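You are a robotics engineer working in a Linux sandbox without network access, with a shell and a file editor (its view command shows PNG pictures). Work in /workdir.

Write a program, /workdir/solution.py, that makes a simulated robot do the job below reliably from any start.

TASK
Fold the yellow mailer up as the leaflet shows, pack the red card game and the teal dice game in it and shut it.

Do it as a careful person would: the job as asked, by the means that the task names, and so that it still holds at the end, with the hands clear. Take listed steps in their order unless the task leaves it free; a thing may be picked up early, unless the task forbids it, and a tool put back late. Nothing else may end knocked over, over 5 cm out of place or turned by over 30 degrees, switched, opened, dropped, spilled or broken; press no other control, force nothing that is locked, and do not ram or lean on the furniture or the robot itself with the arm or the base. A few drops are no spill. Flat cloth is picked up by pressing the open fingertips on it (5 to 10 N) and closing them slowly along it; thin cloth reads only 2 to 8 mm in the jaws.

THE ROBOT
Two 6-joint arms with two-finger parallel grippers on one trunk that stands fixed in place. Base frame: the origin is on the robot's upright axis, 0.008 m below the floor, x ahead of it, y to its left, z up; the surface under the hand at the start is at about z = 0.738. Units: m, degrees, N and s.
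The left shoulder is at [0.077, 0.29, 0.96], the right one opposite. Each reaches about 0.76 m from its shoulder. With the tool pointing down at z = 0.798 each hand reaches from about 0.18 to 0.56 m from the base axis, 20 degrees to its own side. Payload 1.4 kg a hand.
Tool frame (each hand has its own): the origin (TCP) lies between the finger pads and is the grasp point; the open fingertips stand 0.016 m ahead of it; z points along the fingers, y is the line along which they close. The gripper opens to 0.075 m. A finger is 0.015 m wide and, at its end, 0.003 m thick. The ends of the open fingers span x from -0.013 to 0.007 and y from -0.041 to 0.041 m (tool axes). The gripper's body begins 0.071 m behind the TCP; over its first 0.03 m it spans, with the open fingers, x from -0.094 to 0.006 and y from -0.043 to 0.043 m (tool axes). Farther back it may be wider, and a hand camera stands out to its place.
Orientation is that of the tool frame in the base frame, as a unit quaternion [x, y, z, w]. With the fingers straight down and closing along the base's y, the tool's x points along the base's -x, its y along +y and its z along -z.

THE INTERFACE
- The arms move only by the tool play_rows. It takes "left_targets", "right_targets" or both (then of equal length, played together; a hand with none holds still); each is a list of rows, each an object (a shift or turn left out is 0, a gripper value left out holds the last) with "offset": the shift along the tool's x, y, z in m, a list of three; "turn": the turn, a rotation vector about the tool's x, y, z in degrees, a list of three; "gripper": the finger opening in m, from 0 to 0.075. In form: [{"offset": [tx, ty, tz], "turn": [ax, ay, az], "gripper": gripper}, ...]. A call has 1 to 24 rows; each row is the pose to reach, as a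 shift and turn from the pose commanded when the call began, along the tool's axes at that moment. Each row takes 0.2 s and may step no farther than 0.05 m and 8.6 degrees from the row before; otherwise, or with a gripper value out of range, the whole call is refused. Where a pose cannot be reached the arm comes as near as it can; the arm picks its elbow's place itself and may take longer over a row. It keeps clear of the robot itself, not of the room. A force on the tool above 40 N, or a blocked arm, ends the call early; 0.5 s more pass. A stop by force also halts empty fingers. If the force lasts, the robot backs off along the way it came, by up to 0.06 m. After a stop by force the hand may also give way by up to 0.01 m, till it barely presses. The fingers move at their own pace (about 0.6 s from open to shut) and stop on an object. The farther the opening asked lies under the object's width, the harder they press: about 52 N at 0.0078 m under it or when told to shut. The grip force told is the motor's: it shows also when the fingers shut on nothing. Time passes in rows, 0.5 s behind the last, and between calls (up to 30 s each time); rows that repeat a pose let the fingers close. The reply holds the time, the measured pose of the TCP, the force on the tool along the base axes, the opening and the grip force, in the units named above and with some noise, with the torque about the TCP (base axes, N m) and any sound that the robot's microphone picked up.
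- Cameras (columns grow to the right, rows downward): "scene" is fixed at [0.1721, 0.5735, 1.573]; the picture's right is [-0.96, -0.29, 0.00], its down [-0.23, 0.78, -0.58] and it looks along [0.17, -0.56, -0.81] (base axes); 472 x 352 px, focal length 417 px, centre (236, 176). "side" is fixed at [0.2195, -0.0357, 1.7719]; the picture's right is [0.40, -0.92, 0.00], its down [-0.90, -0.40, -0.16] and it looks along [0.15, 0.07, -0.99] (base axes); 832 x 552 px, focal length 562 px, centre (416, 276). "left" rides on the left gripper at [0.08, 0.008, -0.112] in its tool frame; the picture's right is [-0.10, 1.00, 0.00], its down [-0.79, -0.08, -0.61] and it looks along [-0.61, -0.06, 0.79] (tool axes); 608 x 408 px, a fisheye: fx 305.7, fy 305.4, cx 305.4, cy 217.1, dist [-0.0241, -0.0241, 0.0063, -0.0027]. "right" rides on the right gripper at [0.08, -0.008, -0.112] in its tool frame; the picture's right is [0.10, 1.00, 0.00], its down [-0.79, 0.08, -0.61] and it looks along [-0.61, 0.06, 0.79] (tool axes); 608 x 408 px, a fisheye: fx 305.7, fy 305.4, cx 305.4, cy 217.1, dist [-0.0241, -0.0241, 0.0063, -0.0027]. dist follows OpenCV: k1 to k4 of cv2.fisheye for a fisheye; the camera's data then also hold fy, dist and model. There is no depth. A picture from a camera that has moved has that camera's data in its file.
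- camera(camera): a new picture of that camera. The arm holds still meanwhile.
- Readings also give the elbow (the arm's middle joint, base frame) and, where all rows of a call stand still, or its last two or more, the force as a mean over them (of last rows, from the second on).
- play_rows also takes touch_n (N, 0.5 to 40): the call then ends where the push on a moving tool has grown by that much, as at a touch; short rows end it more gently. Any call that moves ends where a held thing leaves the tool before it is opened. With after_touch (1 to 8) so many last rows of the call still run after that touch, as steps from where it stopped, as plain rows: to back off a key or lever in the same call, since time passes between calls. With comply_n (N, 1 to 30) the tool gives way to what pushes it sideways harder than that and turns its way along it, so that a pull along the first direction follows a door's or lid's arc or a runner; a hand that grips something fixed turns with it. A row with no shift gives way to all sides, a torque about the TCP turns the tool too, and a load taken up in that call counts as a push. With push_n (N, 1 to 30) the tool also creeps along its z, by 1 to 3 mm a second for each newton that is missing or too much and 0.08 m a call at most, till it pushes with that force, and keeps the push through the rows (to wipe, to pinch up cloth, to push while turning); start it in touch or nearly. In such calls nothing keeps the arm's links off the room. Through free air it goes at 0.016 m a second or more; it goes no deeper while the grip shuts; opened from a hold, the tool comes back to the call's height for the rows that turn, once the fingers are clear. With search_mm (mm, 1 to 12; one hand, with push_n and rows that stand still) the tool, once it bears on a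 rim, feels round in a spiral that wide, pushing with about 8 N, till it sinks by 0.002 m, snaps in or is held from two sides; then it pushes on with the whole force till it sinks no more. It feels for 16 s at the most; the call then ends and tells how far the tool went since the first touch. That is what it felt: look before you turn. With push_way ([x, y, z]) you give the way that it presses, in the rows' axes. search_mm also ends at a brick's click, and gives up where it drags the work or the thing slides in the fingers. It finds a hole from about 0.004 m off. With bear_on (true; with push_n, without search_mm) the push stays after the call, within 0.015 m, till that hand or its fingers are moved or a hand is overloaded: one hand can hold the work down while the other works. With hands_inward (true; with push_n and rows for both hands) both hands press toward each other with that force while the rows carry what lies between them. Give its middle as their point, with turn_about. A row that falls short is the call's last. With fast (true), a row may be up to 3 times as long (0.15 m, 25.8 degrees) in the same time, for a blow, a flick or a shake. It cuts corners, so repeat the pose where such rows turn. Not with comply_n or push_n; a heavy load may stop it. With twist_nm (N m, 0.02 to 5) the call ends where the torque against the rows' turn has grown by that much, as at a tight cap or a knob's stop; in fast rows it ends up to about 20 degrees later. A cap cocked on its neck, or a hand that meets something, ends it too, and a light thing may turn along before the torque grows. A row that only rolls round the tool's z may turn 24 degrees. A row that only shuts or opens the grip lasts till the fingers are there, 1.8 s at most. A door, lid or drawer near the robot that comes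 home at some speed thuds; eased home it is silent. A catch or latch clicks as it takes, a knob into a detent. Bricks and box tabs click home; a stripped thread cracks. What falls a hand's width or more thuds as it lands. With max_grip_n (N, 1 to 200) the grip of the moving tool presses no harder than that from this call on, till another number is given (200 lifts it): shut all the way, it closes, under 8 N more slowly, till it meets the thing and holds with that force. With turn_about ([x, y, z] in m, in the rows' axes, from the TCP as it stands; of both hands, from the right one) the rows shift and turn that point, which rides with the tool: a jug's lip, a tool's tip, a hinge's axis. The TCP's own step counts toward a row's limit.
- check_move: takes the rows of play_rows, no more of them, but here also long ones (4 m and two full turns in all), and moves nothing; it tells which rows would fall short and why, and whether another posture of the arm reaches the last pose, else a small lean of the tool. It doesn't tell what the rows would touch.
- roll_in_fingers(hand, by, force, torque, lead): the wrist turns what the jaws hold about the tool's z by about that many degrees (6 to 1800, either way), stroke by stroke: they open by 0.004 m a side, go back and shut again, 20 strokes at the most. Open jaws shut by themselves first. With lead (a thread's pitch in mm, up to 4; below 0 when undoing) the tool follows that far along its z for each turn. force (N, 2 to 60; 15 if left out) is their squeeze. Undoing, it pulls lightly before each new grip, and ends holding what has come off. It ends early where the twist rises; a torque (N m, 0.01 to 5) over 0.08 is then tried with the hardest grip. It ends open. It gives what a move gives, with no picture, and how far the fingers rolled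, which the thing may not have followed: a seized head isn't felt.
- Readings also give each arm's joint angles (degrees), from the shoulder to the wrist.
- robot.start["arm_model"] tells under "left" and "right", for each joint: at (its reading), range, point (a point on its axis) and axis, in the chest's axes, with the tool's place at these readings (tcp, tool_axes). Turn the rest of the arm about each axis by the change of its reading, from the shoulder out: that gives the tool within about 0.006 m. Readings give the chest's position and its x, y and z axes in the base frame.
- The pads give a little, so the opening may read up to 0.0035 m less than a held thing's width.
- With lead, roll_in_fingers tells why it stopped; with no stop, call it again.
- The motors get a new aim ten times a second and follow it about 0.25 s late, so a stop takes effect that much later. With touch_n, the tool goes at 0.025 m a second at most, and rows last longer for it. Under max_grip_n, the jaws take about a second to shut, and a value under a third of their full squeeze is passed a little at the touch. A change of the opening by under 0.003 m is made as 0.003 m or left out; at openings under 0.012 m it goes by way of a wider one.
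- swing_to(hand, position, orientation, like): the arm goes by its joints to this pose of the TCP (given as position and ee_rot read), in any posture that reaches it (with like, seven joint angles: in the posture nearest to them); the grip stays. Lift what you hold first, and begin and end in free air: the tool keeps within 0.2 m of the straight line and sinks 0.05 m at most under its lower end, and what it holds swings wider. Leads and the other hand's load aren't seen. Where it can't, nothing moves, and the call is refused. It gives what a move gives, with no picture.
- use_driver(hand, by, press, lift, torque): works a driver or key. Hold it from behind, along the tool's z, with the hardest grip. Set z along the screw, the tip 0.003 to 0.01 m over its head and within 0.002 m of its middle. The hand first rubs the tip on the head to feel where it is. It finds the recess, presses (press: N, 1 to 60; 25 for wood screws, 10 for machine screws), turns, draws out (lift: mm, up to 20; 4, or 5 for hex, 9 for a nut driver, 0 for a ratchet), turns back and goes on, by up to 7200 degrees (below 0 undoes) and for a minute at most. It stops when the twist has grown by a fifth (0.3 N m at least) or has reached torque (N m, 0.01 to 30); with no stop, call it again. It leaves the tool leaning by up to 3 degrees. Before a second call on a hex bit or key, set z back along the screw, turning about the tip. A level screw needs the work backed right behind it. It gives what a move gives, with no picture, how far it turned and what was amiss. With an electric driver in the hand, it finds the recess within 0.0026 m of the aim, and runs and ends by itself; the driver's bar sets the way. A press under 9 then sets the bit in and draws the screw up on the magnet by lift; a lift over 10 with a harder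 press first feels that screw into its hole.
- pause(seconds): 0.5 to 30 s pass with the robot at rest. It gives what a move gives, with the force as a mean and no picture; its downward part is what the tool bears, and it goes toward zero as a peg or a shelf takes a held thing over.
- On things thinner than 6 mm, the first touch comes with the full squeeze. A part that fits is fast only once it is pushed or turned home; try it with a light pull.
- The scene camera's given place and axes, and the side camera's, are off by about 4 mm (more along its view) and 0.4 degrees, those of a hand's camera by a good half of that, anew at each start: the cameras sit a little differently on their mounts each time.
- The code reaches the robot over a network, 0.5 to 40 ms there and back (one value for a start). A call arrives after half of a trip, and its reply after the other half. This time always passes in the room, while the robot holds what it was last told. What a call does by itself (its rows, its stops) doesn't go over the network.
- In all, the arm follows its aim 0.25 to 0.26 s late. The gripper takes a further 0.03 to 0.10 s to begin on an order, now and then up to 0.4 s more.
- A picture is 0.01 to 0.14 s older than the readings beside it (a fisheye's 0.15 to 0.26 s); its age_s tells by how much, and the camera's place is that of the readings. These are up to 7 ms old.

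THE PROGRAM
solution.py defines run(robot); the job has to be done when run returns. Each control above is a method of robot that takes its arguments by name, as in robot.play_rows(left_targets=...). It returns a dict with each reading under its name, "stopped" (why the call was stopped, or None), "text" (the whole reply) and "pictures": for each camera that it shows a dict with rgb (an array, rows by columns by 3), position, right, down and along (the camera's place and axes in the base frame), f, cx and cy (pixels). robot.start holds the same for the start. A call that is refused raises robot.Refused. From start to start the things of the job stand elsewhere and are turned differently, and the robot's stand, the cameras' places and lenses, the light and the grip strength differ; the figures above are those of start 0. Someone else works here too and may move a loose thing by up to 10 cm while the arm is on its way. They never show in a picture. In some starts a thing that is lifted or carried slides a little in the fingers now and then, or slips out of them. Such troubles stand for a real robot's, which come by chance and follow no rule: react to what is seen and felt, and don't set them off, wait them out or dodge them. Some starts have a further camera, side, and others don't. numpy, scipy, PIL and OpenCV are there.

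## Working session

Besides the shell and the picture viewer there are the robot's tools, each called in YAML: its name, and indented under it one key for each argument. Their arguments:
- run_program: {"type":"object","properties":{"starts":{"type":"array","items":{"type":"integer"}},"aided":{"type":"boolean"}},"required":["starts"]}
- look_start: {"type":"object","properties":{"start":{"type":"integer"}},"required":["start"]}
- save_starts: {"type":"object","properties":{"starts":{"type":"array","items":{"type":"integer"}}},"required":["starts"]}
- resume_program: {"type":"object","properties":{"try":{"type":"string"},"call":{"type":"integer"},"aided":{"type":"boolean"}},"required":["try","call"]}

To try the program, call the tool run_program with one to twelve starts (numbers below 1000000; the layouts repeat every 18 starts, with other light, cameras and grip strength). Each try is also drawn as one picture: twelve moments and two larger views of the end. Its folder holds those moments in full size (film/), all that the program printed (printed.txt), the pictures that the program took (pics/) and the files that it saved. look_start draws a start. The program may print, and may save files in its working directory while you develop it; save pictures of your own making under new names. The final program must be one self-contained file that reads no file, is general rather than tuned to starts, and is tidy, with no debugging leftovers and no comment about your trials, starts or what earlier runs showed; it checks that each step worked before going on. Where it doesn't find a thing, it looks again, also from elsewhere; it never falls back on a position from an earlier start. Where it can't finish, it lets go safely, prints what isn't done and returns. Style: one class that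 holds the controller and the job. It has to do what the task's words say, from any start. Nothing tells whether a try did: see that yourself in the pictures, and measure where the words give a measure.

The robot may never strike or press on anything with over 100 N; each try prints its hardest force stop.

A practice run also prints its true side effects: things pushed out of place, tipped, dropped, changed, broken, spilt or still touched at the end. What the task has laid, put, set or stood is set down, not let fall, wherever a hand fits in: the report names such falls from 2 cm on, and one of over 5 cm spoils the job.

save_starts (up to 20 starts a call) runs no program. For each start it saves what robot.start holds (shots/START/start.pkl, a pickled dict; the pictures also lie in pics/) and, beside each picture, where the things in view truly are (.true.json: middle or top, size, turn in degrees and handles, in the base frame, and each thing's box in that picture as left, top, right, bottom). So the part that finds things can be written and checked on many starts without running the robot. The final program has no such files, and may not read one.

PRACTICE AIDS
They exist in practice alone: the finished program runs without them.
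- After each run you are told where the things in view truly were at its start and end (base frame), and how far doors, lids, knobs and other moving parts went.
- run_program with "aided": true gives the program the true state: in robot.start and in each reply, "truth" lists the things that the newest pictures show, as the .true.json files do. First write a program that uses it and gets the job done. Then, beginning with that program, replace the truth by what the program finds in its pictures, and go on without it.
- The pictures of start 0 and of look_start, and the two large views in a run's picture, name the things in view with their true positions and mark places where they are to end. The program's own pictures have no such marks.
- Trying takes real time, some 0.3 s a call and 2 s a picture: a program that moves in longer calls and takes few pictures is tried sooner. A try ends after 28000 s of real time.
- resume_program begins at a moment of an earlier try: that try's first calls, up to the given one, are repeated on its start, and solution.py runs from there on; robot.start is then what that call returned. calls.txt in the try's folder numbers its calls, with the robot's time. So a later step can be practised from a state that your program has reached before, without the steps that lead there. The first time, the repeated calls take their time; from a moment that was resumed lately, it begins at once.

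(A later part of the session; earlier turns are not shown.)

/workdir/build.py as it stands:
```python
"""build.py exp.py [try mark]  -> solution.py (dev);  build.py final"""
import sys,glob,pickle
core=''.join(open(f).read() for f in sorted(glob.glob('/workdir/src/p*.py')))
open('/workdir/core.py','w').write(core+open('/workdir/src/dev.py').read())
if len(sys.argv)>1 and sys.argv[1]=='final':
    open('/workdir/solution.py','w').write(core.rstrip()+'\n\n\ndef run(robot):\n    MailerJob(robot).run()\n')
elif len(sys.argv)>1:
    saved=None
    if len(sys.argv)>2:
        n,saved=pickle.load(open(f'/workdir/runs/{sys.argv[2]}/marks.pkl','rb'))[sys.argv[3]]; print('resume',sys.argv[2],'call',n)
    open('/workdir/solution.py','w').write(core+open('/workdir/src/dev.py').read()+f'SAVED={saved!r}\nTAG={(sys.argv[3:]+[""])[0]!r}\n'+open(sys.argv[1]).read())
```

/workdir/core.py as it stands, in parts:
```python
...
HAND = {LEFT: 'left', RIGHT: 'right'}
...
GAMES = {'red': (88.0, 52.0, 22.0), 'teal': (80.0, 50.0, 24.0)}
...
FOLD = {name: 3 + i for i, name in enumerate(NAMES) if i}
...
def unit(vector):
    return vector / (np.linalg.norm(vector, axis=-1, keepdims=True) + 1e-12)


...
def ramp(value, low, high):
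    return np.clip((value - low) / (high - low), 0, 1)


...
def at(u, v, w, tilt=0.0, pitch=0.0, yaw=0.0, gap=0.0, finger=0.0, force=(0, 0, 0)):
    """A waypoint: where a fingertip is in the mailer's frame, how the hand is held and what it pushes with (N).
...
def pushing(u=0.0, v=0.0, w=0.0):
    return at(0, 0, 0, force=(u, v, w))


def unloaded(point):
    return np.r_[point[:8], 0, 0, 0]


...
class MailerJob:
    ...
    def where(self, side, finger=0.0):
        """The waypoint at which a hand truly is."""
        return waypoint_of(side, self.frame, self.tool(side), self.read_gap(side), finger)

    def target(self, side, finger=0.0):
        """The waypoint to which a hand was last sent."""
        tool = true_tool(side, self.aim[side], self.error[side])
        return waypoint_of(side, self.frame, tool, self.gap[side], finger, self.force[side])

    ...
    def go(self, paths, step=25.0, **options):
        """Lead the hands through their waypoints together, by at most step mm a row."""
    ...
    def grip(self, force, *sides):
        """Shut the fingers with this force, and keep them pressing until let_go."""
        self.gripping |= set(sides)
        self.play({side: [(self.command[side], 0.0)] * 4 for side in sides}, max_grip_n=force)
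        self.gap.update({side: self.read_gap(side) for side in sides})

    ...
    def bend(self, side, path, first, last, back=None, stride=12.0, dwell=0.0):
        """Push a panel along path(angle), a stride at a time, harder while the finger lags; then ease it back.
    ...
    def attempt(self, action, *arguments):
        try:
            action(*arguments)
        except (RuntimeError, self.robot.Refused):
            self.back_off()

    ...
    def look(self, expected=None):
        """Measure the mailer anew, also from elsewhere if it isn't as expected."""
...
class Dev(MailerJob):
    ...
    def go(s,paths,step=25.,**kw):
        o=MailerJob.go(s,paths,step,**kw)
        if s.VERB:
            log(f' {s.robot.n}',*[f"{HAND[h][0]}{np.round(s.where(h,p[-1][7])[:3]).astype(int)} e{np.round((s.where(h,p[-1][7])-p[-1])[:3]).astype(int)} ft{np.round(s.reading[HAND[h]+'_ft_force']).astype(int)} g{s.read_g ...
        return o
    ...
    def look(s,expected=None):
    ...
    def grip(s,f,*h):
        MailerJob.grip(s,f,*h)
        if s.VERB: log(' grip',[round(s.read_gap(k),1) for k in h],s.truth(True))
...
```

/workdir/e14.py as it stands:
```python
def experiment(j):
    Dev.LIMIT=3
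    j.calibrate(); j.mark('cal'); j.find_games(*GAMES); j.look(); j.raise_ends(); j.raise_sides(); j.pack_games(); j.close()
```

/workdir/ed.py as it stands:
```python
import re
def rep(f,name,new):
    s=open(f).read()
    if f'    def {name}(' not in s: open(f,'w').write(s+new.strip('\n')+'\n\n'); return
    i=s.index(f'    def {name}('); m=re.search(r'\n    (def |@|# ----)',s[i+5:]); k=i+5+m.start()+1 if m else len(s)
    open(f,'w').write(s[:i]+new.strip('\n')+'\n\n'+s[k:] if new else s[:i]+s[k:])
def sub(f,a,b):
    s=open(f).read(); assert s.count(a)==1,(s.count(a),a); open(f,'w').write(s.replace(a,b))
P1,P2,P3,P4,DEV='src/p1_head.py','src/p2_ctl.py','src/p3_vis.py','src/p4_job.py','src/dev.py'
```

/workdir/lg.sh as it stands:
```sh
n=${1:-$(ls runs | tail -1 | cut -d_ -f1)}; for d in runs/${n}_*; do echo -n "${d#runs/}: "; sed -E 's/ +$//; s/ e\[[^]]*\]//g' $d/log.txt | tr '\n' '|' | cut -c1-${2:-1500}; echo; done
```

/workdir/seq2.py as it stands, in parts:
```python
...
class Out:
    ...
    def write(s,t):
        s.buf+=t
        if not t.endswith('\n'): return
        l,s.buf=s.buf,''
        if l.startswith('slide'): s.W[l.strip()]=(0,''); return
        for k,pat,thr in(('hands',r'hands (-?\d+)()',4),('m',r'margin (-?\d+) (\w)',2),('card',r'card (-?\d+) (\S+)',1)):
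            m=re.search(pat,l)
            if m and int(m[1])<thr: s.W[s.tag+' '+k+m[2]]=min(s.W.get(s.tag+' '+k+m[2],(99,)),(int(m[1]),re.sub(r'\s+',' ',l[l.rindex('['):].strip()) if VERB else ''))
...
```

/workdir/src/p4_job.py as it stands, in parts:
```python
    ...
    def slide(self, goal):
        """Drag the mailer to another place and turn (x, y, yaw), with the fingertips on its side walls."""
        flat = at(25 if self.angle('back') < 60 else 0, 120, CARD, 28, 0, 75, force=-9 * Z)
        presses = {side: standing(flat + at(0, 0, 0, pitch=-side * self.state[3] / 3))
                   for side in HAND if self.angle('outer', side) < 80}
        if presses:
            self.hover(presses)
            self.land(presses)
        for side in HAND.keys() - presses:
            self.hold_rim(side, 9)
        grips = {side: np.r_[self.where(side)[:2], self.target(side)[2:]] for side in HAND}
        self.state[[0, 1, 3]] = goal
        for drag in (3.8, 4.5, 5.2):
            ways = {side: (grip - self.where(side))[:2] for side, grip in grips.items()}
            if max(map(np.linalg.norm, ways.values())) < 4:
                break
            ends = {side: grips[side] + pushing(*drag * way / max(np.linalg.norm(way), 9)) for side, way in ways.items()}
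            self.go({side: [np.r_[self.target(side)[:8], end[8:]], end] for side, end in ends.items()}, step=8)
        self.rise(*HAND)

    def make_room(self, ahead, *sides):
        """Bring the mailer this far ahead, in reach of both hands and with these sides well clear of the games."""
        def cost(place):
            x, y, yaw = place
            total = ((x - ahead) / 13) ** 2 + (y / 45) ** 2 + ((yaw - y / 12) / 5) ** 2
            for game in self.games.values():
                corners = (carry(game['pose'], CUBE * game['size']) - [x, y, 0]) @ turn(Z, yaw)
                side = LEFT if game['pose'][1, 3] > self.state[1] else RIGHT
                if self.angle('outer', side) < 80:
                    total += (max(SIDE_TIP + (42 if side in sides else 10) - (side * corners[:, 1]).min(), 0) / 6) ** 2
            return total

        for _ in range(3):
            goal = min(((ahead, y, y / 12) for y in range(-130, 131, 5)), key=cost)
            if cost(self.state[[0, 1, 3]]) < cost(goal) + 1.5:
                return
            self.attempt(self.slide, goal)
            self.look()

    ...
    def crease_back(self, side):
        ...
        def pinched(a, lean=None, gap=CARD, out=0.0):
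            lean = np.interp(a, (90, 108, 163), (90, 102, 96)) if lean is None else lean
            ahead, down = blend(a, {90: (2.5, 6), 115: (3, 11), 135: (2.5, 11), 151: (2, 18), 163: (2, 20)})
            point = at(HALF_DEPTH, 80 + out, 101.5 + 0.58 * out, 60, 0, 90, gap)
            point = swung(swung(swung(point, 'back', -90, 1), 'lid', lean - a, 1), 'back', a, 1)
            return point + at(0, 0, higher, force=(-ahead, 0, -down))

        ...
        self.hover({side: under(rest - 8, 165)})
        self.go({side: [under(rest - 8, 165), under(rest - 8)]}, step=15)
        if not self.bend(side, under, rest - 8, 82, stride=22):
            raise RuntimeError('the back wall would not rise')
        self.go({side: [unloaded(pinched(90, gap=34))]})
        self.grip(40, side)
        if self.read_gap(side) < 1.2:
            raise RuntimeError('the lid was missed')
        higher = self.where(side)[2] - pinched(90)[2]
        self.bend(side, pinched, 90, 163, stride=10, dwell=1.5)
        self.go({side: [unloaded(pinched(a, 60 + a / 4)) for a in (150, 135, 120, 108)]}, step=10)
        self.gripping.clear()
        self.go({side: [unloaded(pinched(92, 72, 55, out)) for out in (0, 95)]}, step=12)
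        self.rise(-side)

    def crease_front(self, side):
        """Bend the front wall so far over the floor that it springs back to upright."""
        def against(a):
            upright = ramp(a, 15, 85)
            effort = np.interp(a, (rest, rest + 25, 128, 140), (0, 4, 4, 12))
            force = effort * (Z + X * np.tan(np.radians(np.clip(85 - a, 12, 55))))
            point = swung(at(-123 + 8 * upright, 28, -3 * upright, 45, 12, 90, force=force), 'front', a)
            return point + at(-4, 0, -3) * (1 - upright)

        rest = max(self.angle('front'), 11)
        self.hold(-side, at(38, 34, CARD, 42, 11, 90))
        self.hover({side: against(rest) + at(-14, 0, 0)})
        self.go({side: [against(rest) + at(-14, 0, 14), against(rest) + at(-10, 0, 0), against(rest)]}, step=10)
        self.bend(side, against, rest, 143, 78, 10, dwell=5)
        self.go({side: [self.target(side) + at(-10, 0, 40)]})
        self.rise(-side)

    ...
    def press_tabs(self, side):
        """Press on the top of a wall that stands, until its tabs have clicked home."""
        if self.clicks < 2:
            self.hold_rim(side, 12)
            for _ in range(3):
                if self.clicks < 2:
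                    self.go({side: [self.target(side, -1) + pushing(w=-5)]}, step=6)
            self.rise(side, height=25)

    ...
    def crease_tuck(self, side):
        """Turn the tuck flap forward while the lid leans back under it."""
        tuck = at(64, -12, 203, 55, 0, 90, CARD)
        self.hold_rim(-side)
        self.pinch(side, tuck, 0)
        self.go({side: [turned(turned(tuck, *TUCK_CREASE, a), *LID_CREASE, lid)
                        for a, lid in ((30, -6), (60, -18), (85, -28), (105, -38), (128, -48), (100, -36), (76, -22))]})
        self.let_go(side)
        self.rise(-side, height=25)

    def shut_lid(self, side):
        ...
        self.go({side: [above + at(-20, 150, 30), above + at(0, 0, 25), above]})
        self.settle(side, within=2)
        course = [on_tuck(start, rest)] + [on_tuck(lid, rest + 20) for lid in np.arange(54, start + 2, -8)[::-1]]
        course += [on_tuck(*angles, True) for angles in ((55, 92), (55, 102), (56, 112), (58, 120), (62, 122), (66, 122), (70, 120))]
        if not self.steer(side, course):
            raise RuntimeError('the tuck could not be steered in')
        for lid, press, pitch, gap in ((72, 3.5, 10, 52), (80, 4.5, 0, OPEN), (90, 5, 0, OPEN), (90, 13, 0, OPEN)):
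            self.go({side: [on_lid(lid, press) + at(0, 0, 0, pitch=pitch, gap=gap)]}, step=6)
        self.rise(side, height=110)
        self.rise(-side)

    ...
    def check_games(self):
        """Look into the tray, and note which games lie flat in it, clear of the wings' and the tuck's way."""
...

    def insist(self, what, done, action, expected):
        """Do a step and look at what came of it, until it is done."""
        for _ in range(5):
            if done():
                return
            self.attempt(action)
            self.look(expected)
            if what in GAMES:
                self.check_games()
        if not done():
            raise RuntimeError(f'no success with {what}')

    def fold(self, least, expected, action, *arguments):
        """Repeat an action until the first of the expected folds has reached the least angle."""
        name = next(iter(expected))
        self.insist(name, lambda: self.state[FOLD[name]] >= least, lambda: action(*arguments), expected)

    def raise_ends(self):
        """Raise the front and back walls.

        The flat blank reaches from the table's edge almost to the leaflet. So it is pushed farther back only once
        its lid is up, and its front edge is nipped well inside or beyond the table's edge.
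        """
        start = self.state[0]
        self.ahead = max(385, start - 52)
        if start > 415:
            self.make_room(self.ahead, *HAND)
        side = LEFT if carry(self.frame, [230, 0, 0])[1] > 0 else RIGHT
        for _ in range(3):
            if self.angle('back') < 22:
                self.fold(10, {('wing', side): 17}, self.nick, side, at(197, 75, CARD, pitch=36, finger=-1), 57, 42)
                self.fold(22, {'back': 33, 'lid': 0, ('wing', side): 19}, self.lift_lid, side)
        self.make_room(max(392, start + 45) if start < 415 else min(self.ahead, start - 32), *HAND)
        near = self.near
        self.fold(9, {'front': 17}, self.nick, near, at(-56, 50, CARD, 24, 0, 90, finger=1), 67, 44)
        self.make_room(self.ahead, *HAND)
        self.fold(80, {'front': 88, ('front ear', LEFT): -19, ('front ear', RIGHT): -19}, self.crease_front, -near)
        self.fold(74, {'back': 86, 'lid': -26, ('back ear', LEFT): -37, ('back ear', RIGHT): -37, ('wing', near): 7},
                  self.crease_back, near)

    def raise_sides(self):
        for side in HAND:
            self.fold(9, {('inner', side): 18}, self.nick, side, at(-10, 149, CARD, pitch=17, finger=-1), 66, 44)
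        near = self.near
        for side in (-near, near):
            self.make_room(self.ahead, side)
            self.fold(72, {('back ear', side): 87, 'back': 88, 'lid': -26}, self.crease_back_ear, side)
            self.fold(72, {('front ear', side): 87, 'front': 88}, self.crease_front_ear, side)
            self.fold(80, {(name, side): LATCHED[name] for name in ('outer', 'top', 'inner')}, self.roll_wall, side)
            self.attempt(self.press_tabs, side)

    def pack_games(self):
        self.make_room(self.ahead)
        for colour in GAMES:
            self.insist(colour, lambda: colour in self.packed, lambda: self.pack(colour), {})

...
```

```bash
cd /workdir && python - <<'E'
from ed import *
rep(P2,'rise','''
    def rise(self, *sides, height=40.0, out=0.0):
        """Stop pushing and lift the fingertips, first by as much outward if they lie against a wall."""
        here = {side: unloaded(self.target(side)) for side in sides}
        self.go({side: [point, point + at(0, out, out / 3), point + at(0, out, height)] for side, point in here.items()}, step=15)
''')
s=open(P4).read(); i=s.index("        for drag in (3.8"); k=s.index("    def make_room")
s=s[:i]+'''        ends = {side: grip + pushing(*2.9 * unit((grip - self.where(side))[:2])) for side, grip in grips.items()}
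        for _ in range(4):
            self.go({side: [np.r_[self.target(side)[:8], end[8:]], end] for side, end in ends.items()}, step=8)
            ways = {side: (grip - self.where(side))[:2] for side, grip in grips.items()}
            if max(map(np.linalg.norm, ways.values())) < 4:
                break
            ends = {side: ends[side] + pushing(*np.clip(0.1 * way, -0.8, 0.8)) for side, way in ways.items()}
        self.go({side: [np.r_[self.where(side)[:2], grip[2:]]] for side, grip in grips.items()})
        self.rise(*HAND, out=14)

'''+s[k:]
open(P4,'w').write(s)
sub(P4,"""        higher = self.where(side)[2] - pinched(90)[2]
        self.bend(side, pinched, 90, 163""","""        self.go({side: [pinched(90), pinched(102)]}, step=7)
        higher = self.where(side)[2] - pinched(102)[2]
        self.bend(side, pinched, 102, 163""")
sub(P4,"self.rise(side, height=25)","self.rise(side, height=25, out=10)")
sub(P4,"self.rise(-side, height=25)","self.rise(-side, height=25, out=10)")
sub(P4,"""        self.rise(side, height=110)
        self.rise(-side)""","""        self.rise(side, height=110)
        self.rise(-side, out=10)""")
rep(P4,'insist','''
    def insist(self, what, done, action, expected):
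        """Do a step and look at what came of it, until done(tries so far) is true."""
        for tries in range(6):
            if done(tries):
                return
            self.attempt(action)
            self.look(expected)
            if what in GAMES:
                self.check_games()
        if not done(6):
            raise RuntimeError(f'no success with {what}')
''')
rep(P4,'fold','''
    def fold(self, least, expected, action, *arguments):
        """Repeat an action until the first of the expected folds has reached the least angle, or nearly so after many tries."""
        name = next(iter(expected))
        self.insist(name, lambda tries: self.state[FOLD[name]] >= least * (1 - 0.05 * ramp(tries, 1, 3)),
                    lambda: action(*arguments), expected)
''')
sub(P4,"lambda: colour in self.packed","lambda _: colour in self.packed")
sub(P4,"self.fold(80, {'front'","self.fold(82, {'front'")
sub(P4,"self.fold(74, {'back'","self.fold(84, {'back'")
sub(P4,"self.fold(72, {('back ear'","self.fold(76, {('back ear'")
sub(P4,"self.fold(72, {('front ear'","self.fold(76, {('front ear'")
E
for r in 075_start10:144:151 075_start3:137:144 074_start4:145:152; do IFS=: read a b c <<< $r; python tr.py $a $b $c | cut -c1-100; done
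```

```text
front88 [380.8 -20.9 734.2  -3.6]
144 l -58 27 50 45 11 89 e -4 -1 -2 F 4 0 -2 g0 M=395 -19 732 -3 0
145 l -53 27 48 45 11 90 e -5 -1 -2 F 4 0 -2 g0 front=106
146 l -46 27 46 45 11 89 e -4 -1 -2 F 4 0 -3 g0 front=115
147 l -40 27 42 45 11 90 e -4 -1 -2 F 3 0 -4 g0 front=124
148 l -32 30 36 44 11 89 e -2 2 -4 F 6 0 -9 g0 front=138 Lfe=-6 Rfe=-6
149 l -31 30 32 44 11 89 e -5 2 -4 F 6 0 -12 g0 front=143 Lfe=-17 Rfe=-17 Lbe=0
151 l -81 31 49 45 12 90 e -1 3 -2 F 0 0 0 g0 front=84 Lfe=-9 Rfe=-9
front88 [392.3  -2.7 732.3  -1.3]
137 l -57 27 50 45 11 89 e -4 -1 -1 F 3 0 -2 g0 M=393 0 733 -1 0
138 l -50 26 48 45 11 90 e -3 -2 -1 F 4 0 -3 g0 front=114
139 l -42 26 44 45 11 90 e -2 -2 -2 F 3 0 -3 g0 front=124
140 l -35 29 38 44 12 89 e -2 1 -4 F 5 0 -6 g0 front=136 Lfe=-3 Rfe=-3
141 l -31 28 35 45 11 89 e -5 0 -1 F 6 0 -12 g0 front=144 Lfe=-19 Rfe=-19 Lbe=0
142 l -30 28 34 45 11 89 e -4 0 -2 F 6 0 -12 g0 front=146 Lfe=-26 Rfe=-26
144 l -80 29 50 45 12 90 e 0 1 -1 F 0 0 0 g0 front=86 Lfe=-13 Rfe=-13
front88 [376.3  48.5 729.1   4.7]
145 r -52 30 47 45 11 89 e -3 0 -4 F 4 0 -3 g0 M=369 57 732 6 0
146 r -45 30 44 45 11 89 e -3 0 -4 F 4 0 -3 g0 front=120
147 r -37 31 38 44 11 89 e -2 1 -5 F 4 0 -5 g0 front=134 Rbe=0
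148 r -33 30 33 44 11 89 e -7 0 -3 F 6 0 -12 g0 front=143 Rfe=-17 Lfe=-17 Ri=0
149 r -35 30 30 44 10 89 e -9 0 -5 F 6 0 -12 g0 front=145 Rfe=-22 Lfe=-22
150 r -35 31 30 44 10 89 e -9 1 -6 F 6 0 -12 g0 Rfe=-25 Lfe=-25
152 r -78 30 51 45 12 90 e 1 0 0 F 0 0 0 g0 front=86 Rfe=-12 Lfe=-12
```

```bash
cd /workdir && sed -i 's/against, rest, 143, 78, 10, dwell=5/against, rest, 146, 78, 10, dwell=5/' src/p4_job.py
python build.py e14.py
```

```text
(no output)
```

run_program:
  starts: [10,2,6,5,7,8]
  aided: true

```text
start 10: the program ran to its end; ended at 964 s after 600 calls; force stops 0; side effects: none; picture: runs/076_start10/film.png
truly, at the start (base frame, m): yellow mailer middle [0.248, -0.092, 0.732], turned -97.0 degrees; red card game middle [0.355, 0.287, 0.742], turned -93.0 degrees; yellow mailer inside top [0.252, -0.093, 0.734], turned -97.0 degrees; teal dice game middle [0.326, -0.374, 0.743], turned -98.0 degrees; yellow mailer right back ear middle [0.326, -0.22, 0.732], turned to 0.0 degrees (shut 90.0, open 0.0); yellow mailer right wall top middle [0.23, -0.247, 0.732], turned to 0.0 degrees (shut 90.0, open 0.0); yellow mailer right outer wall middle [0.234, -0.214, 0.732], turned to 0.0 degrees (shut 90.0, open 0.0); yellow mailer right inner wall middle [0.227, -0.279, 0.732], turned to 0.0 degrees (shut 90.0, open 0.0); yellow mailer right lid wing middle [0.422, -0.217, 0.732], turned to 0.0 degrees (shut 90.0, open 0.0); yellow mailer back wall middle [0.341, -0.103, 0.732], turned to -0.0 degrees (shut 90.0, open 0.0); yellow mailer left wall top middle [0.266, 0.063, 0.732], turned to 0.0 degrees (shut 90.0, open 0.0); yellow mailer left inner wall middle [0.27, 0.095, 0.732], turned to 0.0 degrees (shut 90.0, open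 0.0); yellow mailer left outer wall middle [0.262, 0.03, 0.732], turned to 0.0 degrees (shut 90.0, open 0.0); yellow mailer right front ear middle [0.143, -0.199, 0.732], turned to -0.0 degrees (shut 90.0, open 0.0); yellow mailer lid middle [0.433, -0.113, 0.732], turned to -0.0 degrees (shut 90.0, open 0.0); yellow mailer left back ear middle [0.354, 0.015, 0.732], turned to 0.0 degrees (shut 90.0, open 0.0)
truly, at the end (base frame, m): yellow mailer middle [0.391, -0.013, 0.732], turned -93.0 degrees; red card game middle [0.399, 0.018, 0.745], turned -3.0 degrees; yellow mailer inside top [0.395, -0.014, 0.734], turned -93.0 degrees; teal dice game middle [0.392, -0.047, 0.746], turned -2.0 degrees; yellow mailer right wall top middle [0.387, -0.104, 0.792], turned to 80.6 degrees (shut 90.0, open 0.0); yellow mailer left wall top middle [0.396, 0.077, 0.792], turned to 84.7 degrees (shut 90.0, open 0.0); yellow mailer right lid wing middle [0.388, -0.095, 0.767], turned to 90.2 degrees (shut 90.0, open 0.0); yellow mailer right outer wall middle [0.387, -0.107, 0.762], turned to 89.6 degrees (shut 90.0, open 0.0); yellow mailer right inner wall middle [0.388, -0.1, 0.763], turned to 98.6 degrees (shut 90.0, open 0.0); yellow mailer right back ear middle [0.422, -0.105, 0.76], turned to 89.6 degrees (shut 90.0, open 0.0); yellow mailer left front ear middle [0.36, 0.078, 0.761], turned to 89.6 degrees (shut 90.0, open 0.0); yellow mailer left lid wing middle [0.395, 0.069, 0.767], turned to 89.0 degrees (shut 90.0, open 0.0); yellow mailer left outer wall middle [0.396, 0.08, 0.762], turned to 89.6 degrees (shut 90.0, open 0.0); yellow mailer left inner wall middle [0.395, 0.073, 0.763], turned to 94.6 degrees (shut 90.0, open 0.0); yellow mailer lid middle [0.392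, -0.013, 0.789], turned to 91.3 degrees (shut 90.0, open 0.0); yellow mailer left back ear middle [0.43, 0.075, 0.76], turned to 89.6 degrees (shut 90.0, open 0.0)
truly, parts that move: yellow mailer right back ear turns from 90 (shut) to 0 (open) degrees: 0 at the start, -77.6 to 169 on the way, 89.6 at the end; yellow mailer right wall top turns from 90 (shut) to 0 (open) degrees: 0 at the start, -1.1 to 87 on the way, 80.6 at the end; yellow mailer right outer wall turns from 90 (shut) to 0 (open) degrees: 0 at the start, -0.1 to 90.4 on the way, 89.6 at the end; yellow mailer right inner wall turns from 90 (shut) to 0 (open) degrees: 0 at the start, 0 to 107.3 on the way, 98.6 at the end; yellow mailer right lid wing turns from 90 (shut) to 0 (open) degrees: 0 at the start, 0 to 169.3 on the way, 90.2 at the end; yellow mailer back wall turns from 90 (shut) to 0 (open) degrees: -0 at the start, -0 to 127.9 on the way, 90.8 at the end; yellow mailer left wall top turns from 90 (shut) to 0 (open) degrees: 0 at the start, -1.9 to 97.5 on the way, 84.7 at the end; yellow mailer left inner wall turns from 90 (shut) to 0 (open) degrees: 0 at the start, 0 to 108.2 on the way, 94.6 at the end

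start 2: the program ran to its end; ended at 762 s after 523 calls; force stops 0; side effects: none; picture: runs/076_start2/film.png
truly, at the start (base frame, m): yellow mailer middle [0.448, 0.007, 0.741], turned -97.0 degrees; red card game middle [0.501, 0.255, 0.751], turned -3.0 degrees; yellow mailer inside top [0.452, 0.006, 0.743], turned -97.0 degrees; teal dice game middle [0.508, -0.324, 0.752], turned -93.0 degrees; yellow mailer left inner wall middle [0.469, 0.194, 0.741], turned to 0.0 degrees (shut 90.0, open 0.0); yellow mailer right inner wall middle [0.426, -0.18, 0.741], turned to 0.0 degrees (shut 90.0, open 0.0); yellow mailer left wall top middle [0.465, 0.162, 0.741], turned to 0.0 degrees (shut 90.0, open 0.0); yellow mailer left front ear middle [0.369, 0.135, 0.741], turned to -0.0 degrees (shut 90.0, open 0.0); yellow mailer right wall top middle [0.43, -0.148, 0.741], turned to 0.0 degrees (shut 90.0, open 0.0)
truly, at the end (base frame, m): yellow mailer middle [0.408, -0.021, 0.741], turned -93.0 degrees; red card game middle [0.501, 0.255, 0.751], turned -3.0 degrees; yellow mailer inside top [0.412, -0.021, 0.743], turned -93.0 degrees; teal dice game middle [0.508, -0.324, 0.752], turned -93.0 degrees; yellow mailer right wall top middle [0.403, -0.111, 0.801], turned to 82.5 degrees (shut 90.0, open 0.0); yellow mailer right lid wing middle [0.496, -0.13, 0.857], turned to 8.4 degrees (shut 90.0, open 0.0); yellow mailer right outer wall middle [0.403, -0.114, 0.771], turned to 89.6 degrees (shut 90.0, open 0.0); yellow mailer right front ear middle [0.367, -0.109, 0.77], turned to 89.6 degrees (shut 90.0, open 0.0); yellow mailer left wall top middle [0.412, 0.069, 0.801], turned to 80.0 degrees (shut 90.0, open 0.0); yellow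 mailer right inner wall middle [0.403, -0.107, 0.772], turned to 96.8 degrees (shut 90.0, open 0.0); yellow mailer right back ear middle [0.438, -0.113, 0.77], turned to 89.6 degrees (shut 90.0, open 0.0); yellow mailer left front ear middle [0.377, 0.071, 0.77], turned to 89.6 degrees (shut 90.0, open 0.0); yellow mailer left outer wall middle [0.413, 0.072, 0.771], turned to 89.6 degrees (shut 90.0, open 0.0); yellow mailer left lid wing middle [0.51, 0.077, 0.856], turned to 0.0 degrees (shut 90.0, open 0.0); yellow mailer left inner wall middle [0.412, 0.065, 0.772], turned to 99.2 degrees (shut 90.0, open 0.0); yellow mailer left back ear middle [0.448, 0.067, 0.77], turned to 89.6 degrees (shut 90.0, open 0.0)
truly, parts that move: yellow mailer left inner wall turns from 90 (shut) to 0 (open) degrees: 0 at the start, 0 to 109.9 on the way, 99.2 at the end; yellow mailer right inner wall turns from 90 (shut) to 0 (open) degrees: 0 at the start, 0 to 100.5 on the way, 96.8 at the end; yellow mailer left wall top turns from 90 (shut) to 0 (open) degrees: 0 at the start, -1.5 to 93.5 on the way, 80 at the end; yellow mailer left front ear turns from 90 (shut) to 0 (open) degrees: -0 at the start, -40.9 to 165.1 on the way, 89.6 at the end; yellow mailer right wall top turns from 90 (shut) to 0 (open) degrees: 0 at the start, -1.9 to 98.3 on the way, 82.5 at the end; yellow mailer left outer wall turns from 90 (shut) to 0 (open) degrees: 0 at the start, -1.8 to 90.5 on the way, 89.6 at the end; yellow mailer front wall turns from 90 (shut) to 0 (open) degrees: 0 at the start, 0 to 150.1 on the way, 89.3 at the end; yellow mailer left back ear turns from 90 (shut) to 0 (open) degrees: 0 at the start, -78.3 to 167.7 on the way, 89.6 at the end

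start 6: the program ran to its end; ended at 1020 s after 644 calls; force stops 1, the hardest at 40 N; side effects: none; picture: runs/076_start6/film.png
truly, at the start (base frame, m): yellow mailer middle [0.453, -0.159, 0.727], turned -103.0 degrees; red card game middle [0.563, 0.219, 0.736], turned -160.0 degrees; yellow mailer inside top [0.456, -0.16, 0.728], turned -103.0 degrees; teal dice game middle [0.493, -0.415, 0.737], turned -110.0 degrees; yellow mailer right inner wall middle [0.411, -0.343, 0.727], turned to 0.0 degrees (shut 90.0, open 0.0); yellow mailer right wall top middle [0.419, -0.311, 0.727], turned to 0.0 degrees (shut 90.0, open 0.0); yellow mailer right front ear middle [0.337, -0.255, 0.727], turned to -0.0 degrees (shut 90.0, open 0.0); yellow mailer right outer wall middle [0.426, -0.279, 0.727], turned to 0.0 degrees (shut 90.0, open 0.0); yellow mailer right back ear middle [0.517, -0.295, 0.727], turned to 0.0 degrees (shut 90.0, open 0.0)
truly, at the end (base frame, m): yellow mailer middle [0.4, -0.001, 0.727], turned -91.0 degrees; red card game middle [0.407, 0.031, 0.739], turned 175.0 degrees; yellow mailer inside top [0.404, -0.001, 0.728], turned -91.0 degrees; teal dice game middle [0.406, -0.034, 0.74], turned 180.0 degrees; yellow mailer right wall top middle [0.399, -0.091, 0.786], turned to 80.3 degrees (shut 90.0, open 0.0); yellow mailer left wall top middle [0.401, 0.089, 0.786], turned to 80.7 degrees (shut 90.0, open 0.0); yellow mailer right lid wing middle [0.399, -0.08, 0.762], turned to 98.5 degrees (shut 90.0, open 0.0); yellow mailer right outer wall middle [0.399, -0.095, 0.756], turned to 89.6 degrees (shut 90.0, open 0.0); yellow mailer left front ear middle [0.309, 0.096, 0.755], turned to -76.7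 degrees (shut 90.0, open 0.0); yellow mailer right inner wall middle [0.399, -0.088, 0.758], turned to 98.9 degrees (shut 90.0, open 0.0); yellow mailer right back ear middle [0.434, -0.092, 0.755], turned to 89.6 degrees (shut 90.0, open 0.0); yellow mailer right front ear middle [0.363, -0.091, 0.755], turned to 89.6 degrees (shut 90.0, open 0.0); yellow mailer left lid wing middle [0.401, 0.08, 0.762], turned to 91.4 degrees (shut 90.0, open 0.0); yellow mailer left outer wall middle [0.401, 0.092, 0.756], turned to 89.6 degrees (shut 90.0, open 0.0); yellow mailer left inner wall middle [0.401, 0.085, 0.758], turned to 98.5 degrees (shut 90.0, open 0.0); yellow mailer lid middle [0.401, -0.001, 0.783], turned to 91.2 degrees (shut 90.0, open 0.0)
truly, parts that move: yellow mailer right inner wall turns from 90 (shut) to 0 (open) degrees: 0 at the start, -0.2 to 110.6 on the way, 98.9 at the end; yellow mailer right wall top turns from 90 (shut) to 0 (open) degrees: 0 at the start, -1.2 to 94.4 on the way, 80.3 at the end; yellow mailer right front ear turns from 90 (shut) to 0 (open) degrees: -0 at the start, -69 to 171.2 on the way, 89.6 at the end; yellow mailer right outer wall turns from 90 (shut) to 0 (open) degrees: 0 at the start, -0.1 to 90.4 on the way, 89.6 at the end; yellow mailer right back ear turns from 90 (shut) to 0 (open) degrees: 0 at the start, -77.7 to 171.2 on the way, 89.6 at the end; yellow mailer left inner wall turns from 90 (shut) to 0 (open) degrees: 0 at the start, 0 to 108.2 on the way, 98.5 at the end; yellow mailer left front ear turns from 90 (shut) to 0 (open) degrees: -0 at the start, -140 to -0 on the way, -76.7 at the end; yellow mailer left wall top turns from 90 (shut) to 0 (open) degrees: 0 at the start, -1.7 to 90.4 on the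 way, 80.7 at the end

start 5: the program ran to its end; ended at 1093 s after 679 calls; force stops 0; side effects: none; picture: runs/076_start5/film.png
truly, at the start (base frame, m): yellow mailer middle [0.422, -0.061, 0.724], turned -93.0 degrees; red card game middle [0.533, 0.273, 0.734], turned -158.0 degrees; yellow mailer inside top [0.426, -0.061, 0.726], turned -93.0 degrees; teal dice game middle [0.478, -0.402, 0.735], turned -83.0 degrees; yellow mailer right front ear middle [0.323, -0.174, 0.724], turned to -0.0 degrees (shut 90.0, open 0.0); yellow mailer right outer wall middle [0.414, -0.184, 0.724], turned to 0.0 degrees (shut 90.0, open 0.0); yellow mailer right wall top middle [0.412, -0.217, 0.724], turned to 0.0 degrees (shut 90.0, open 0.0); yellow mailer right inner wall middle [0.41, -0.249, 0.724], turned to 0.0 degrees (shut 90.0, open 0.0); yellow mailer front wall middle [0.329, -0.055, 0.724], turned to 0.0 degrees (shut 90.0, open 0.0); yellow mailer right back ear middle [0.507, -0.185, 0.724], turned to 0.0 degrees (shut 90.0, open 0.0); yellow mailer back wall middle [0.515, -0.067, 0.724], turned to -0.0 degrees (shut 90.0, open 0.0); yellow mailer left front ear middle [0.337, 0.063, 0.724], turned to -0.0 degrees (shut 90.0, open 0.0); yellow mailer right lid wing middle [0.602, -0.176, 0.724], turned to 0.0 degrees (shut 90.0, open 0.0); yellow mailer left outer wall middle [0.429, 0.062, 0.724], turned to 0.0 degrees (shut 90.0, open 0.0); yellow mailer lid middle [0.607, -0.072, 0.724], turned to -0.0 degrees (shut 90.0, open 0.0); yellow mailer left wall top middle [0.431, 0.095, 0.724], turned to 0.0 degrees (shut 90.0, open 0.0)
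truly, at the end (base frame, m): yellow mailer middle [0.383, 0.0, 0.724], turned -93.0 degrees; red card game middle [0.391, 0.032, 0.737], turned 176.0 degrees; yellow mailer inside top [0.387, 0.0, 0.726], turned -93.0 degrees; teal dice game middle [0.385, -0.031, 0.738], turned -2.0 degrees; yellow mailer right wall top middle [0.378, -0.09, 0.784], turned to 80.5 degrees (shut 90.0, open 0.0); yellow mailer left wall top middle [0.387, 0.09, 0.784], turned to 83.9 degrees (shut 90.0, open 0.0); yellow mailer right lid wing middle [0.378, -0.081, 0.759], turned to 92.3 degrees (shut 90.0, open 0.0); yellow mailer right outer wall middle [0.378, -0.093, 0.754], turned to 89.6 degrees (shut 90.0, open 0.0); yellow mailer left front ear middle [0.352, 0.092, 0.753], turned to 89.6 degrees (shut 90.0, open 0.0); yellow mailer right inner wall middle [0.378, -0.086, 0.756], turned to 98.7 degrees (shut 90.0, open 0.0); yellow mailer right back ear middle [0.413, -0.091, 0.752], turned to 89.6 degrees (shut 90.0, open 0.0); yellow mailer right front ear middle [0.342, -0.088, 0.753], turned to 89.6 degrees (shut 90.0, open 0.0); yellow mailer left lid wing middle [0.387, 0.081, 0.759], turned to 92.6 degrees (shut 90.0, open 0.0); yellow mailer left outer wall middle [0.388, 0.094, 0.754], turned to 89.6 degrees (shut 90.0, open 0.0); yellow mailer left inner wall middle [0.387, 0.087, 0.755], turned to 95.4 degrees (shut 90.0, open 0.0); yellow mailer lid middle [0.383, 0.0, 0.781], turned to 91.3 degrees (shut 90.0, open 0.0)
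truly, parts that move: yellow mailer right front ear turns from 90 (shut) to 0 (open) degrees: -0 at the start, -44.9 to 170.6 on the way, 89.6 at the end; yellow mailer right outer wall turns from 90 (shut) to 0 (open) degrees: 0 at the start, -0.1 to 90.5 on the way, 89.6 at the end; yellow mailer right wall top turns from 90 (shut) to 0 (open) degrees: 0 at the start, -1.1 to 96.2 on the way, 80.5 at the end; yellow mailer right inner wall turns from 90 (shut) to 0 (open) degrees: 0 at the start, -0.1 to 110.8 on the way, 98.7 at the end; yellow mailer front wall turns from 90 (shut) to 0 (open) degrees: 0 at the start, 0 to 151 on the way, 89.3 at the end; yellow mailer right back ear turns from 90 (shut) to 0 (open) degrees: 0 at the start, -78.8 to 168.7 on the way, 89.6 at the end; yellow mailer back wall turns from 90 (shut) to 0 (open) degrees: -0 at the start, -0.1 to 151.4 on the way, 90.8 at the end; yellow mailer left front ear turns from 90 (shut) to 0 (open) degrees: -0 at the start, -44.9 to 166.5 on the way, 89.6 at the end

start 7: the program ran to its end; ended at 918 s after 563 calls; force stops 1, the hardest at 40 N; side effects: none; picture: runs/076_start7/film.png
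truly, at the start (base frame, m): yellow mailer middle [0.279, -0.027, 0.734], turned -79.0 degrees; red card game middle [0.395, 0.32, 0.744], turned -63.0 degrees; yellow mailer inside top [0.283, -0.026, 0.736], turned -79.0 degrees; teal dice game middle [0.345, -0.326, 0.745], turned -104.0 degrees; yellow mailer right wall top middle [0.309, -0.18, 0.734], turned to 0.0 degrees (shut 90.0, open 0.0); yellow mailer right inner wall middle [0.315, -0.212, 0.734], turned to 0.0 degrees (shut 90.0, open 0.0); yellow mailer right outer wall middle [0.303, -0.148, 0.734], turned to 0.0 degrees (shut 90.0, open 0.0); yellow mailer right back ear middle [0.392, -0.126, 0.734], turned to 0.0 degrees (shut 90.0, open 0.0); yellow mailer left back ear middle [0.348, 0.107, 0.734], turned to 0.0 degrees (shut 90.0, open 0.0); yellow mailer left outer wall middle [0.256, 0.094, 0.734], turned to 0.0 degrees (shut 90.0, open 0.0); yellow mailer left wall top middle [0.25, 0.126, 0.734], turned to 0.0 degrees (shut 90.0, open 0.0); yellow mailer right front ear middle [0.211, -0.161, 0.734], turned to -0.0 degrees (shut 90.0, open 0.0); yellow mailer left inner wall middle [0.244, 0.158, 0.734], turned to 0.0 degrees (shut 90.0, open 0.0); yellow mailer right lid wing middle [0.483, -0.093, 0.734], turned to 0.0 degrees (shut 90.0, open 0.0); yellow mailer back wall middle [0.371, -0.009, 0.734], turned to -0.0 degrees (shut 90.0, open 0.0); yellow mailer left lid wing middle [0.443, 0.111, 0.734], turned to 0.0 degrees (shut 90.0, open 0.0)
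truly, at the end (base frame, m): yellow mailer middle [0.376, 0.004, 0.734], turned -93.0 degrees; red card game middle [0.384, 0.035, 0.747], turned -5.0 degrees; yellow mailer inside top [0.38, 0.003, 0.736], turned -93.0 degrees; teal dice game middle [0.376, -0.029, 0.748], turned 178.0 degrees; yellow mailer right wall top middle [0.371, -0.086, 0.794], turned to 82.8 degrees (shut 90.0, open 0.0); yellow mailer left wall top middle [0.38, 0.094, 0.794], turned to 81.7 degrees (shut 90.0, open 0.0); yellow mailer left front ear middle [0.344, 0.095, 0.763], turned to 89.6 degrees (shut 90.0, open 0.0); yellow mailer right lid wing middle [0.371, -0.078, 0.769], turned to 89.9 degrees (shut 90.0, open 0.0); yellow mailer right outer wall middle [0.371, -0.09, 0.764], turned to 89.6 degrees (shut 90.0, open 0.0); yellow mailer right inner wall middle [0.371, -0.083, 0.765], turned to 96.5 degrees (shut 90.0, open 0.0); yellow mailer left lid wing middle [0.38, 0.086, 0.769], turned to 89.7 degrees (shut 90.0, open 0.0); yellow mailer right back ear middle [0.406, -0.088, 0.762], turned to 89.6 degrees (shut 90.0, open 0.0); yellow mailer left outer wall middle [0.38, 0.097, 0.764], turned to 89.6 degrees (shut 90.0, open 0.0); yellow mailer left inner wall middle [0.38, 0.09, 0.765], turned to 97.5 degrees (shut 90.0, open 0.0); yellow mailer right front ear middle [0.335, -0.085, 0.763], turned to 89.6 degrees (shut 90.0, open 0.0); yellow mailer lid middle [0.376, 0.004, 0.791], turned to 91.2 degrees (shut 90.0, open 0.0)
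truly, parts that move: yellow mailer right wall top turns from 90 (shut) to 0 (open) degrees: 0 at the start, -1.9 to 98 on the way, 82.8 at the end; yellow mailer right inner wall turns from 90 (shut) to 0 (open) degrees: 0 at the start, -0.2 to 109 on the way, 96.5 at the end; yellow mailer right outer wall turns from 90 (shut) to 0 (open) degrees: 0 at the start, -0.2 to 90.5 on the way, 89.6 at the end; yellow mailer right back ear turns from 90 (shut) to 0 (open) degrees: 0 at the start, -77.5 to 166.4 on the way, 89.6 at the end; yellow mailer left back ear turns from 90 (shut) to 0 (open) degrees: 0 at the start, -77.5 to 170.2 on the way, 89.6 at the end; yellow mailer left outer wall turns from 90 (shut) to 0 (open) degrees: 0 at the start, -1.2 to 90.5 on the way, 89.6 at the end; yellow mailer left wall top turns from 90 (shut) to 0 (open) degrees: 0 at the start, -0.2 to 98.2 on the way, 81.7 at the end; yellow mailer right front ear turns from 90 (shut) to 0 (open) degrees: -0 at the start, -27.9 to 168.3 on the way, 89.6 at the end

start 8: the program ran to its end; ended at 1011 s after 629 calls; force stops 1, the hardest at 40 N; side effects: none; picture: runs/076_start8/film.png
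truly, at the start (base frame, m): yellow mailer middle [0.33, 0.031, 0.738], turned -100.0 degrees; red card game middle [0.386, 0.392, 0.748], turned 81.0 degrees; yellow mailer inside top [0.334, 0.03, 0.74], turned -100.0 degrees; teal dice game middle [0.393, -0.289, 0.749], turned -88.0 degrees; yellow mailer right wall top middle [0.303, -0.123, 0.738], turned to 0.0 degrees (shut 90.0, open 0.0); yellow mailer right outer wall middle [0.309, -0.09, 0.738], turned to 0.0 degrees (shut 90.0, open 0.0); yellow mailer right inner wall middle [0.297, -0.154, 0.738], turned to 0.0 degrees (shut 90.0, open 0.0); yellow mailer right back ear middle [0.4, -0.102, 0.738], turned to 0.0 degrees (shut 90.0, open 0.0); yellow mailer right front ear middle [0.219, -0.07, 0.738], turned to -0.0 degrees (shut 90.0, open 0.0); yellow mailer left front ear middle [0.26, 0.164, 0.738], turned to -0.0 degrees (shut 90.0, open 0.0); yellow mailer left outer wall middle [0.351, 0.152, 0.738], turned to 0.0 degrees (shut 90.0, open 0.0); yellow mailer left wall top middle [0.357, 0.184, 0.738], turned to 0.0 degrees (shut 90.0, open 0.0); yellow mailer left inner wall middle [0.363, 0.216, 0.738], turned to 0.0 degrees (shut 90.0, open 0.0); yellow mailer front wall middle [0.238, 0.047, 0.738], turned to 0.0 degrees (shut 90.0, open 0.0); yellow mailer back wall middle [0.422, 0.015, 0.738], turned to -0.0 degrees (shut 90.0, open 0.0); yellow mailer left back ear middle [0.442, 0.132, 0.738], turned to 0.0 degrees (shut 90.0, open 0.0)
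truly, at the end (base frame, m): yellow mailer middle [0.392, 0.012, 0.738], turned -90.0 degrees; red card game middle [0.399, 0.043, 0.751], turned -1.0 degrees; yellow mailer inside top [0.396, 0.012, 0.74], turned -90.0 degrees; teal dice game middle [0.398, -0.02, 0.752], turned -178.0 degrees; yellow mailer right wall top middle [0.393, -0.078, 0.798], turned to 82.0 degrees (shut 90.0, open 0.0); yellow mailer left wall top middle [0.392, 0.102, 0.798], turned to 80.3 degrees (shut 90.0, open 0.0); yellow mailer left front ear middle [0.356, 0.102, 0.767], turned to 89.6 degrees (shut 90.0, open 0.0); yellow mailer right lid wing middle [0.393, -0.07, 0.773], turned to 89.0 degrees (shut 90.0, open 0.0); yellow mailer right outer wall middle [0.393, -0.082, 0.768], turned to 89.6 degrees (shut 90.0, open 0.0); yellow mailer right inner wall middle [0.393, -0.074, 0.769], turned to 97.3 degrees (shut 90.0, open 0.0); yellow mailer right front ear middle [0.357, -0.078, 0.767], turned to 89.6 degrees (shut 90.0, open 0.0); yellow mailer left lid wing middle [0.392, 0.093, 0.773], turned to 92.0 degrees (shut 90.0, open 0.0); yellow mailer left inner wall middle [0.392, 0.098, 0.769], turned to 98.9 degrees (shut 90.0, open 0.0); yellow mailer left outer wall middle [0.392, 0.105, 0.768], turned to 89.6 degrees (shut 90.0, open 0.0); yellow mailer lid middle [0.393, 0.012, 0.795], turned to 91.5 degrees (shut 90.0, open 0.0); yellow mailer left back ear middle [0.427, 0.102, 0.766], turned to 89.6 degrees (shut 90.0, open 0.0)
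truly, parts that move: yellow mailer right wall top turns from 90 (shut) to 0 (open) degrees: 0 at the start, -1.4 to 94.8 on the way, 82 at the end; yellow mailer right outer wall turns from 90 (shut) to 0 (open) degrees: 0 at the start, -1.3 to 90.5 on the way, 89.6 at the end; yellow mailer right inner wall turns from 90 (shut) to 0 (open) degrees: 0 at the start, 0 to 109.4 on the way, 97.3 at the end; yellow mailer right back ear turns from 90 (shut) to 0 (open) degrees: 0 at the start, -78.4 to 164.2 on the way, 89.6 at the end; yellow mailer right front ear turns from 90 (shut) to 0 (open) degrees: -0 at the start, -16.6 to 167 on the way, 89.6 at the end; yellow mailer left front ear turns from 90 (shut) to 0 (open) degrees: -0 at the start, -16.6 to 169 on the way, 89.6 at the end; yellow mailer left outer wall turns from 90 (shut) to 0 (open) degrees: 0 at the start, -0.1 to 90.4 on the way, 89.6 at the end; yellow mailer left wall top turns from 90 (shut) to 0 (open) degrees: 0 at the start, -1.4 to 93.4 on the way, 80.3 at the end
```

```bash
cd /workdir && ./lg.sh
```

```text
076_start10: fit 1.1 14 [234.6 -92.6 733.8 -7. ] 3|42 at[235 -93 -7]d[0 0 0]|60 Rw=15|87 back=37 ag0.73x2|102 at[368 -27 -4]d[-24 -12 -3]|116 at[386 -16 -3]d[-6 -1 -2]|134 front=12|163 front=85|197 back=88|215 Li=17|233 Ri=24/18! at[387 -19 -4]d[0 -5 0]|273 Lbe=87|302 Lfe=87|327 heard click, click|335 Lo=90|368 Rbe=87|392 Rfe=86|436 Ro=90|439 heard click, click|464 at[391 -15 -4]d[0 2 0]|{'red'} [-57 -368 12]m0.5 [10 35 14]m2.8|496 at[392 -17 -4]d[1 -2 0]|{'red', 'teal'} [8 37 14]m3.2 [5 -29 15]m1.9|526 Lw=91 at[383 -13 -3]d[-8 4 0]|551 Rw=87 at[378 -14 -4]d[-5 -1 0]|567 tuck=63|600 lid=94|END t 963.5 calls 600 lid=91 Lw=89 Rw=90 M[391 -13 732] -3 red[399 18 745] -3 teal[392 -47 746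] -2|

076_start2: fit 1.4 14 [444.7 9.3 740. -6.3] 4|38 at[445 9 -6]d[0 0 0]|52 at[404 -11 -4]d[12 9 -2]|66 at[400 -14 -3]d[7 6 -2]|84 Rw=16|107 back=35|127 front=16 at[407 -17 -5]d[6 1 -1]|141 at[398 -17 -3]d[5 3 -1]|175 front=88|209 back=88|227 Li=18|245 Ri=23|284 Lbe=87|313 Lfe=83|STOP 339 l left the|346 heard click, click|354 Lo=90|388 Rbe=86|412 Rfe=92|STOP 436 r left the|436 heard click, click|448 Ro=90|  FAIL red 456 a game is no longer where it was ['pack']|468 at[405 -19 -3]d[-1 0 0]|set() [113 -293 12]m5.3 [79 286 11]m5.9|  FAIL red 481 a game is no longer where it was ['pack']|493 at[405 -19 -3]d[0 0 0]|set() [112 -294 12]m5.4 [81 288 11]m4.8|  FAIL red 506 a game is no longer where it was ['pack']|518 at[405 -19 -3]d[0 0 0]|set() [114 -294 12]m4.4 [79 286 11]m5.8|EXC SystemError('halt red') ['experiment:1542', 'pack_games:1407', 'insist:1509', 'insist:1357', 'attempt:582', 'act:1504']|END t 762.0 calls 523 Rw=8 M[408 -21 741] -3 red[501 255 751] -3 teal[508 -324 752] -93|

076_start5: fit 1.3 14 [426.5 -62.9 723.4 -3.8] 4|38 at[427 -62 -4]d[1 1 0]|52 at[397 -29 -2]d[12 -9 -1]|70 Rw=9|88 Rw=22|112 back=10 Rw=30|134 back=13 Rw=30|157 back=32 Rw=32|171 at[392 -25 -2]d[7 -5 -1]|189 front=18|223 front=89 Lfe=-1/-21!|257 back=89|275 Li=17|293 Ri=23/17!|332 Lbe=88|361 Lfe=84|STOP 387 l left the|387 heard click, click|398 Lo=90|415 at[394 -3 -4]d[9 -3 -4]|448 Rbe=88|472 Rfe=90|508 heard click, click|516 Ro=90|541 at[396 -2 -4]d[0 1 0]|{'red'} [113 -399 12]m0.9 [8 33 14]m2.0|570 at[397 -4 -4]d[0 -2 0]|{'teal', 'red'} [8 36 14]m2.0 [5 -29 15]m1.3|600 Lw=93 tuck=4/10! at[390 -1 -3]d[-7 3 1]|625 Rw=90|643 tuck=61|STOP 663 r left the|679 lid=88 tuck=111|END t 1093.1 calls 679 lid=91 Lw=93 Rw=92 M[383 0 724] -3 red[391 32 737] 176 teal[385 -31 738] -2|

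076_start6: fit 0.9 13 [443.5 -161.2 727.5 -13.1] 2|46 at[445 -160 -13]d[2 1 0]|63 at[402 -80 -8]d[9 -15 -3]|77 at[396 -70 -7]d[3 -5 -1]|95 Rw=15|120 back=36|139 front=17|173 front=93 Lfe=-2/-37! Rfe=-37|206 back=88|224 Li=17|242 Ri=22|281 Lbe=86|301 Lfe=81/-77!|326 heard click, click|334 Lo=90 Lfe=90/-77!|351 at[412 -14 -8]d[19 -14 -8]|370 at[407 -11 -6]d[13 -11 -6]|389 at[399 -8 -3]d[6 -8 -3]|422 Rbe=88|448 Rfe=89|STOP 473 r force|481 heard click, click|489 Ro=90|514 at[400 -6 -4]d[-1 3 0]|{'red'} [112 -409 12]m0.8 [4 39 14]m4.3|543 at[400 -8 -4]d[0 -2 0]|{'teal', 'red'} [3 40 14]m4.2 [6 -30 15]m1.6|573 Lw=93 ag0.74x2 at[395 -2 -4]d[-5 6 0]|598 Rw=96 ag0.69x2 at[387 -3 -4]d[-8 -2 0]|613 tuck=58 ag0.72x2|644 lid=91|END t 1019.9 calls 644 lid=91 Lw=91 Rw=99 M[400 -1 727] -1 red[407 31 739] 175 teal[406 -34 740] 180|

076_start7: fit 1.0 14 [280. -25.7 732.7 10.6] 3|38 at[280 -25 11]d[0 1 0]|56 Lw=16|82 back=38|96 at[379 -3 -1]d[-13 -3 -1]|114 front=13|145 front=86|178 back=89|196 Li=22|214 Ri=23/18!|253 Rbe=86|282 Rfe=86|STOP 305 l force|310 heard click, click|318 Ro=90|351 Lbe=88|374 Lfe=89|400 heard click, click|408 Lo=90|433 at[387 3 -2]d[0 3 0]|{'red'} [-32 -331 12]m1.3 [8 27 14]m1.2|461 at[387 2 -2]d[0 -1 0]|{'red', 'teal'} [8 31 14]m1.3 [3 -34 15]m2.8|491 Lw=91 at[381 3 -2]d[-6 1 0]|516 Rw=87 at[376 2 -2]d[-6 0 -1]|532 tuck=60|563 lid=87|END t 917.9 calls 563 lid=91 Lw=90 Rw=90 M[376 4 734] -3 red[384 35 747] -5 teal[376 -29 748] 178|

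076_start8: fit 1.3 14 [324.3 25.1 737.9 -10.6] 4|38 at[324 26 -11]d[0 1 0]|56 Rw=16|79 back=35|94 at[384 2 -2]d[-8 2 -2]|112 front=5|130 front=18|158 front=81 Lfe=-1 Rfe=-1|178 front=84 Lfe=-4 Rfe=-5|213 back=89 Lw=-1|231 Li=17|249 Ri=23|289 Rbe=85|318 Rfe=89|STOP 344 r left the|357 heard click, click|365 Ro=90|398 Lbe=90|421 Lfe=87|STOP 444 r force|454 heard click, click|462 Lo=90|489 at[387 4 -1]d[0 3 0]|{'red'} [4 -307 12]m0.9 [10 24 14]m2.0|520 at[388 2 -1]d[1 -2 0]|{'red', 'teal'} [10 28 14]m2.0 [8 -35 15]m2.0|550 Lw=91|575 Rw=87|592 tuck=62|STOP 615 l left the|629 lid=87 at[387 6 0]d[7 1 1]|END t 1011.3 calls 629 lid=92 Lw=92 Rw=89 M[392 12 738] 0 red[399 43 751] -1 teal[398 -20 752] -178|
```

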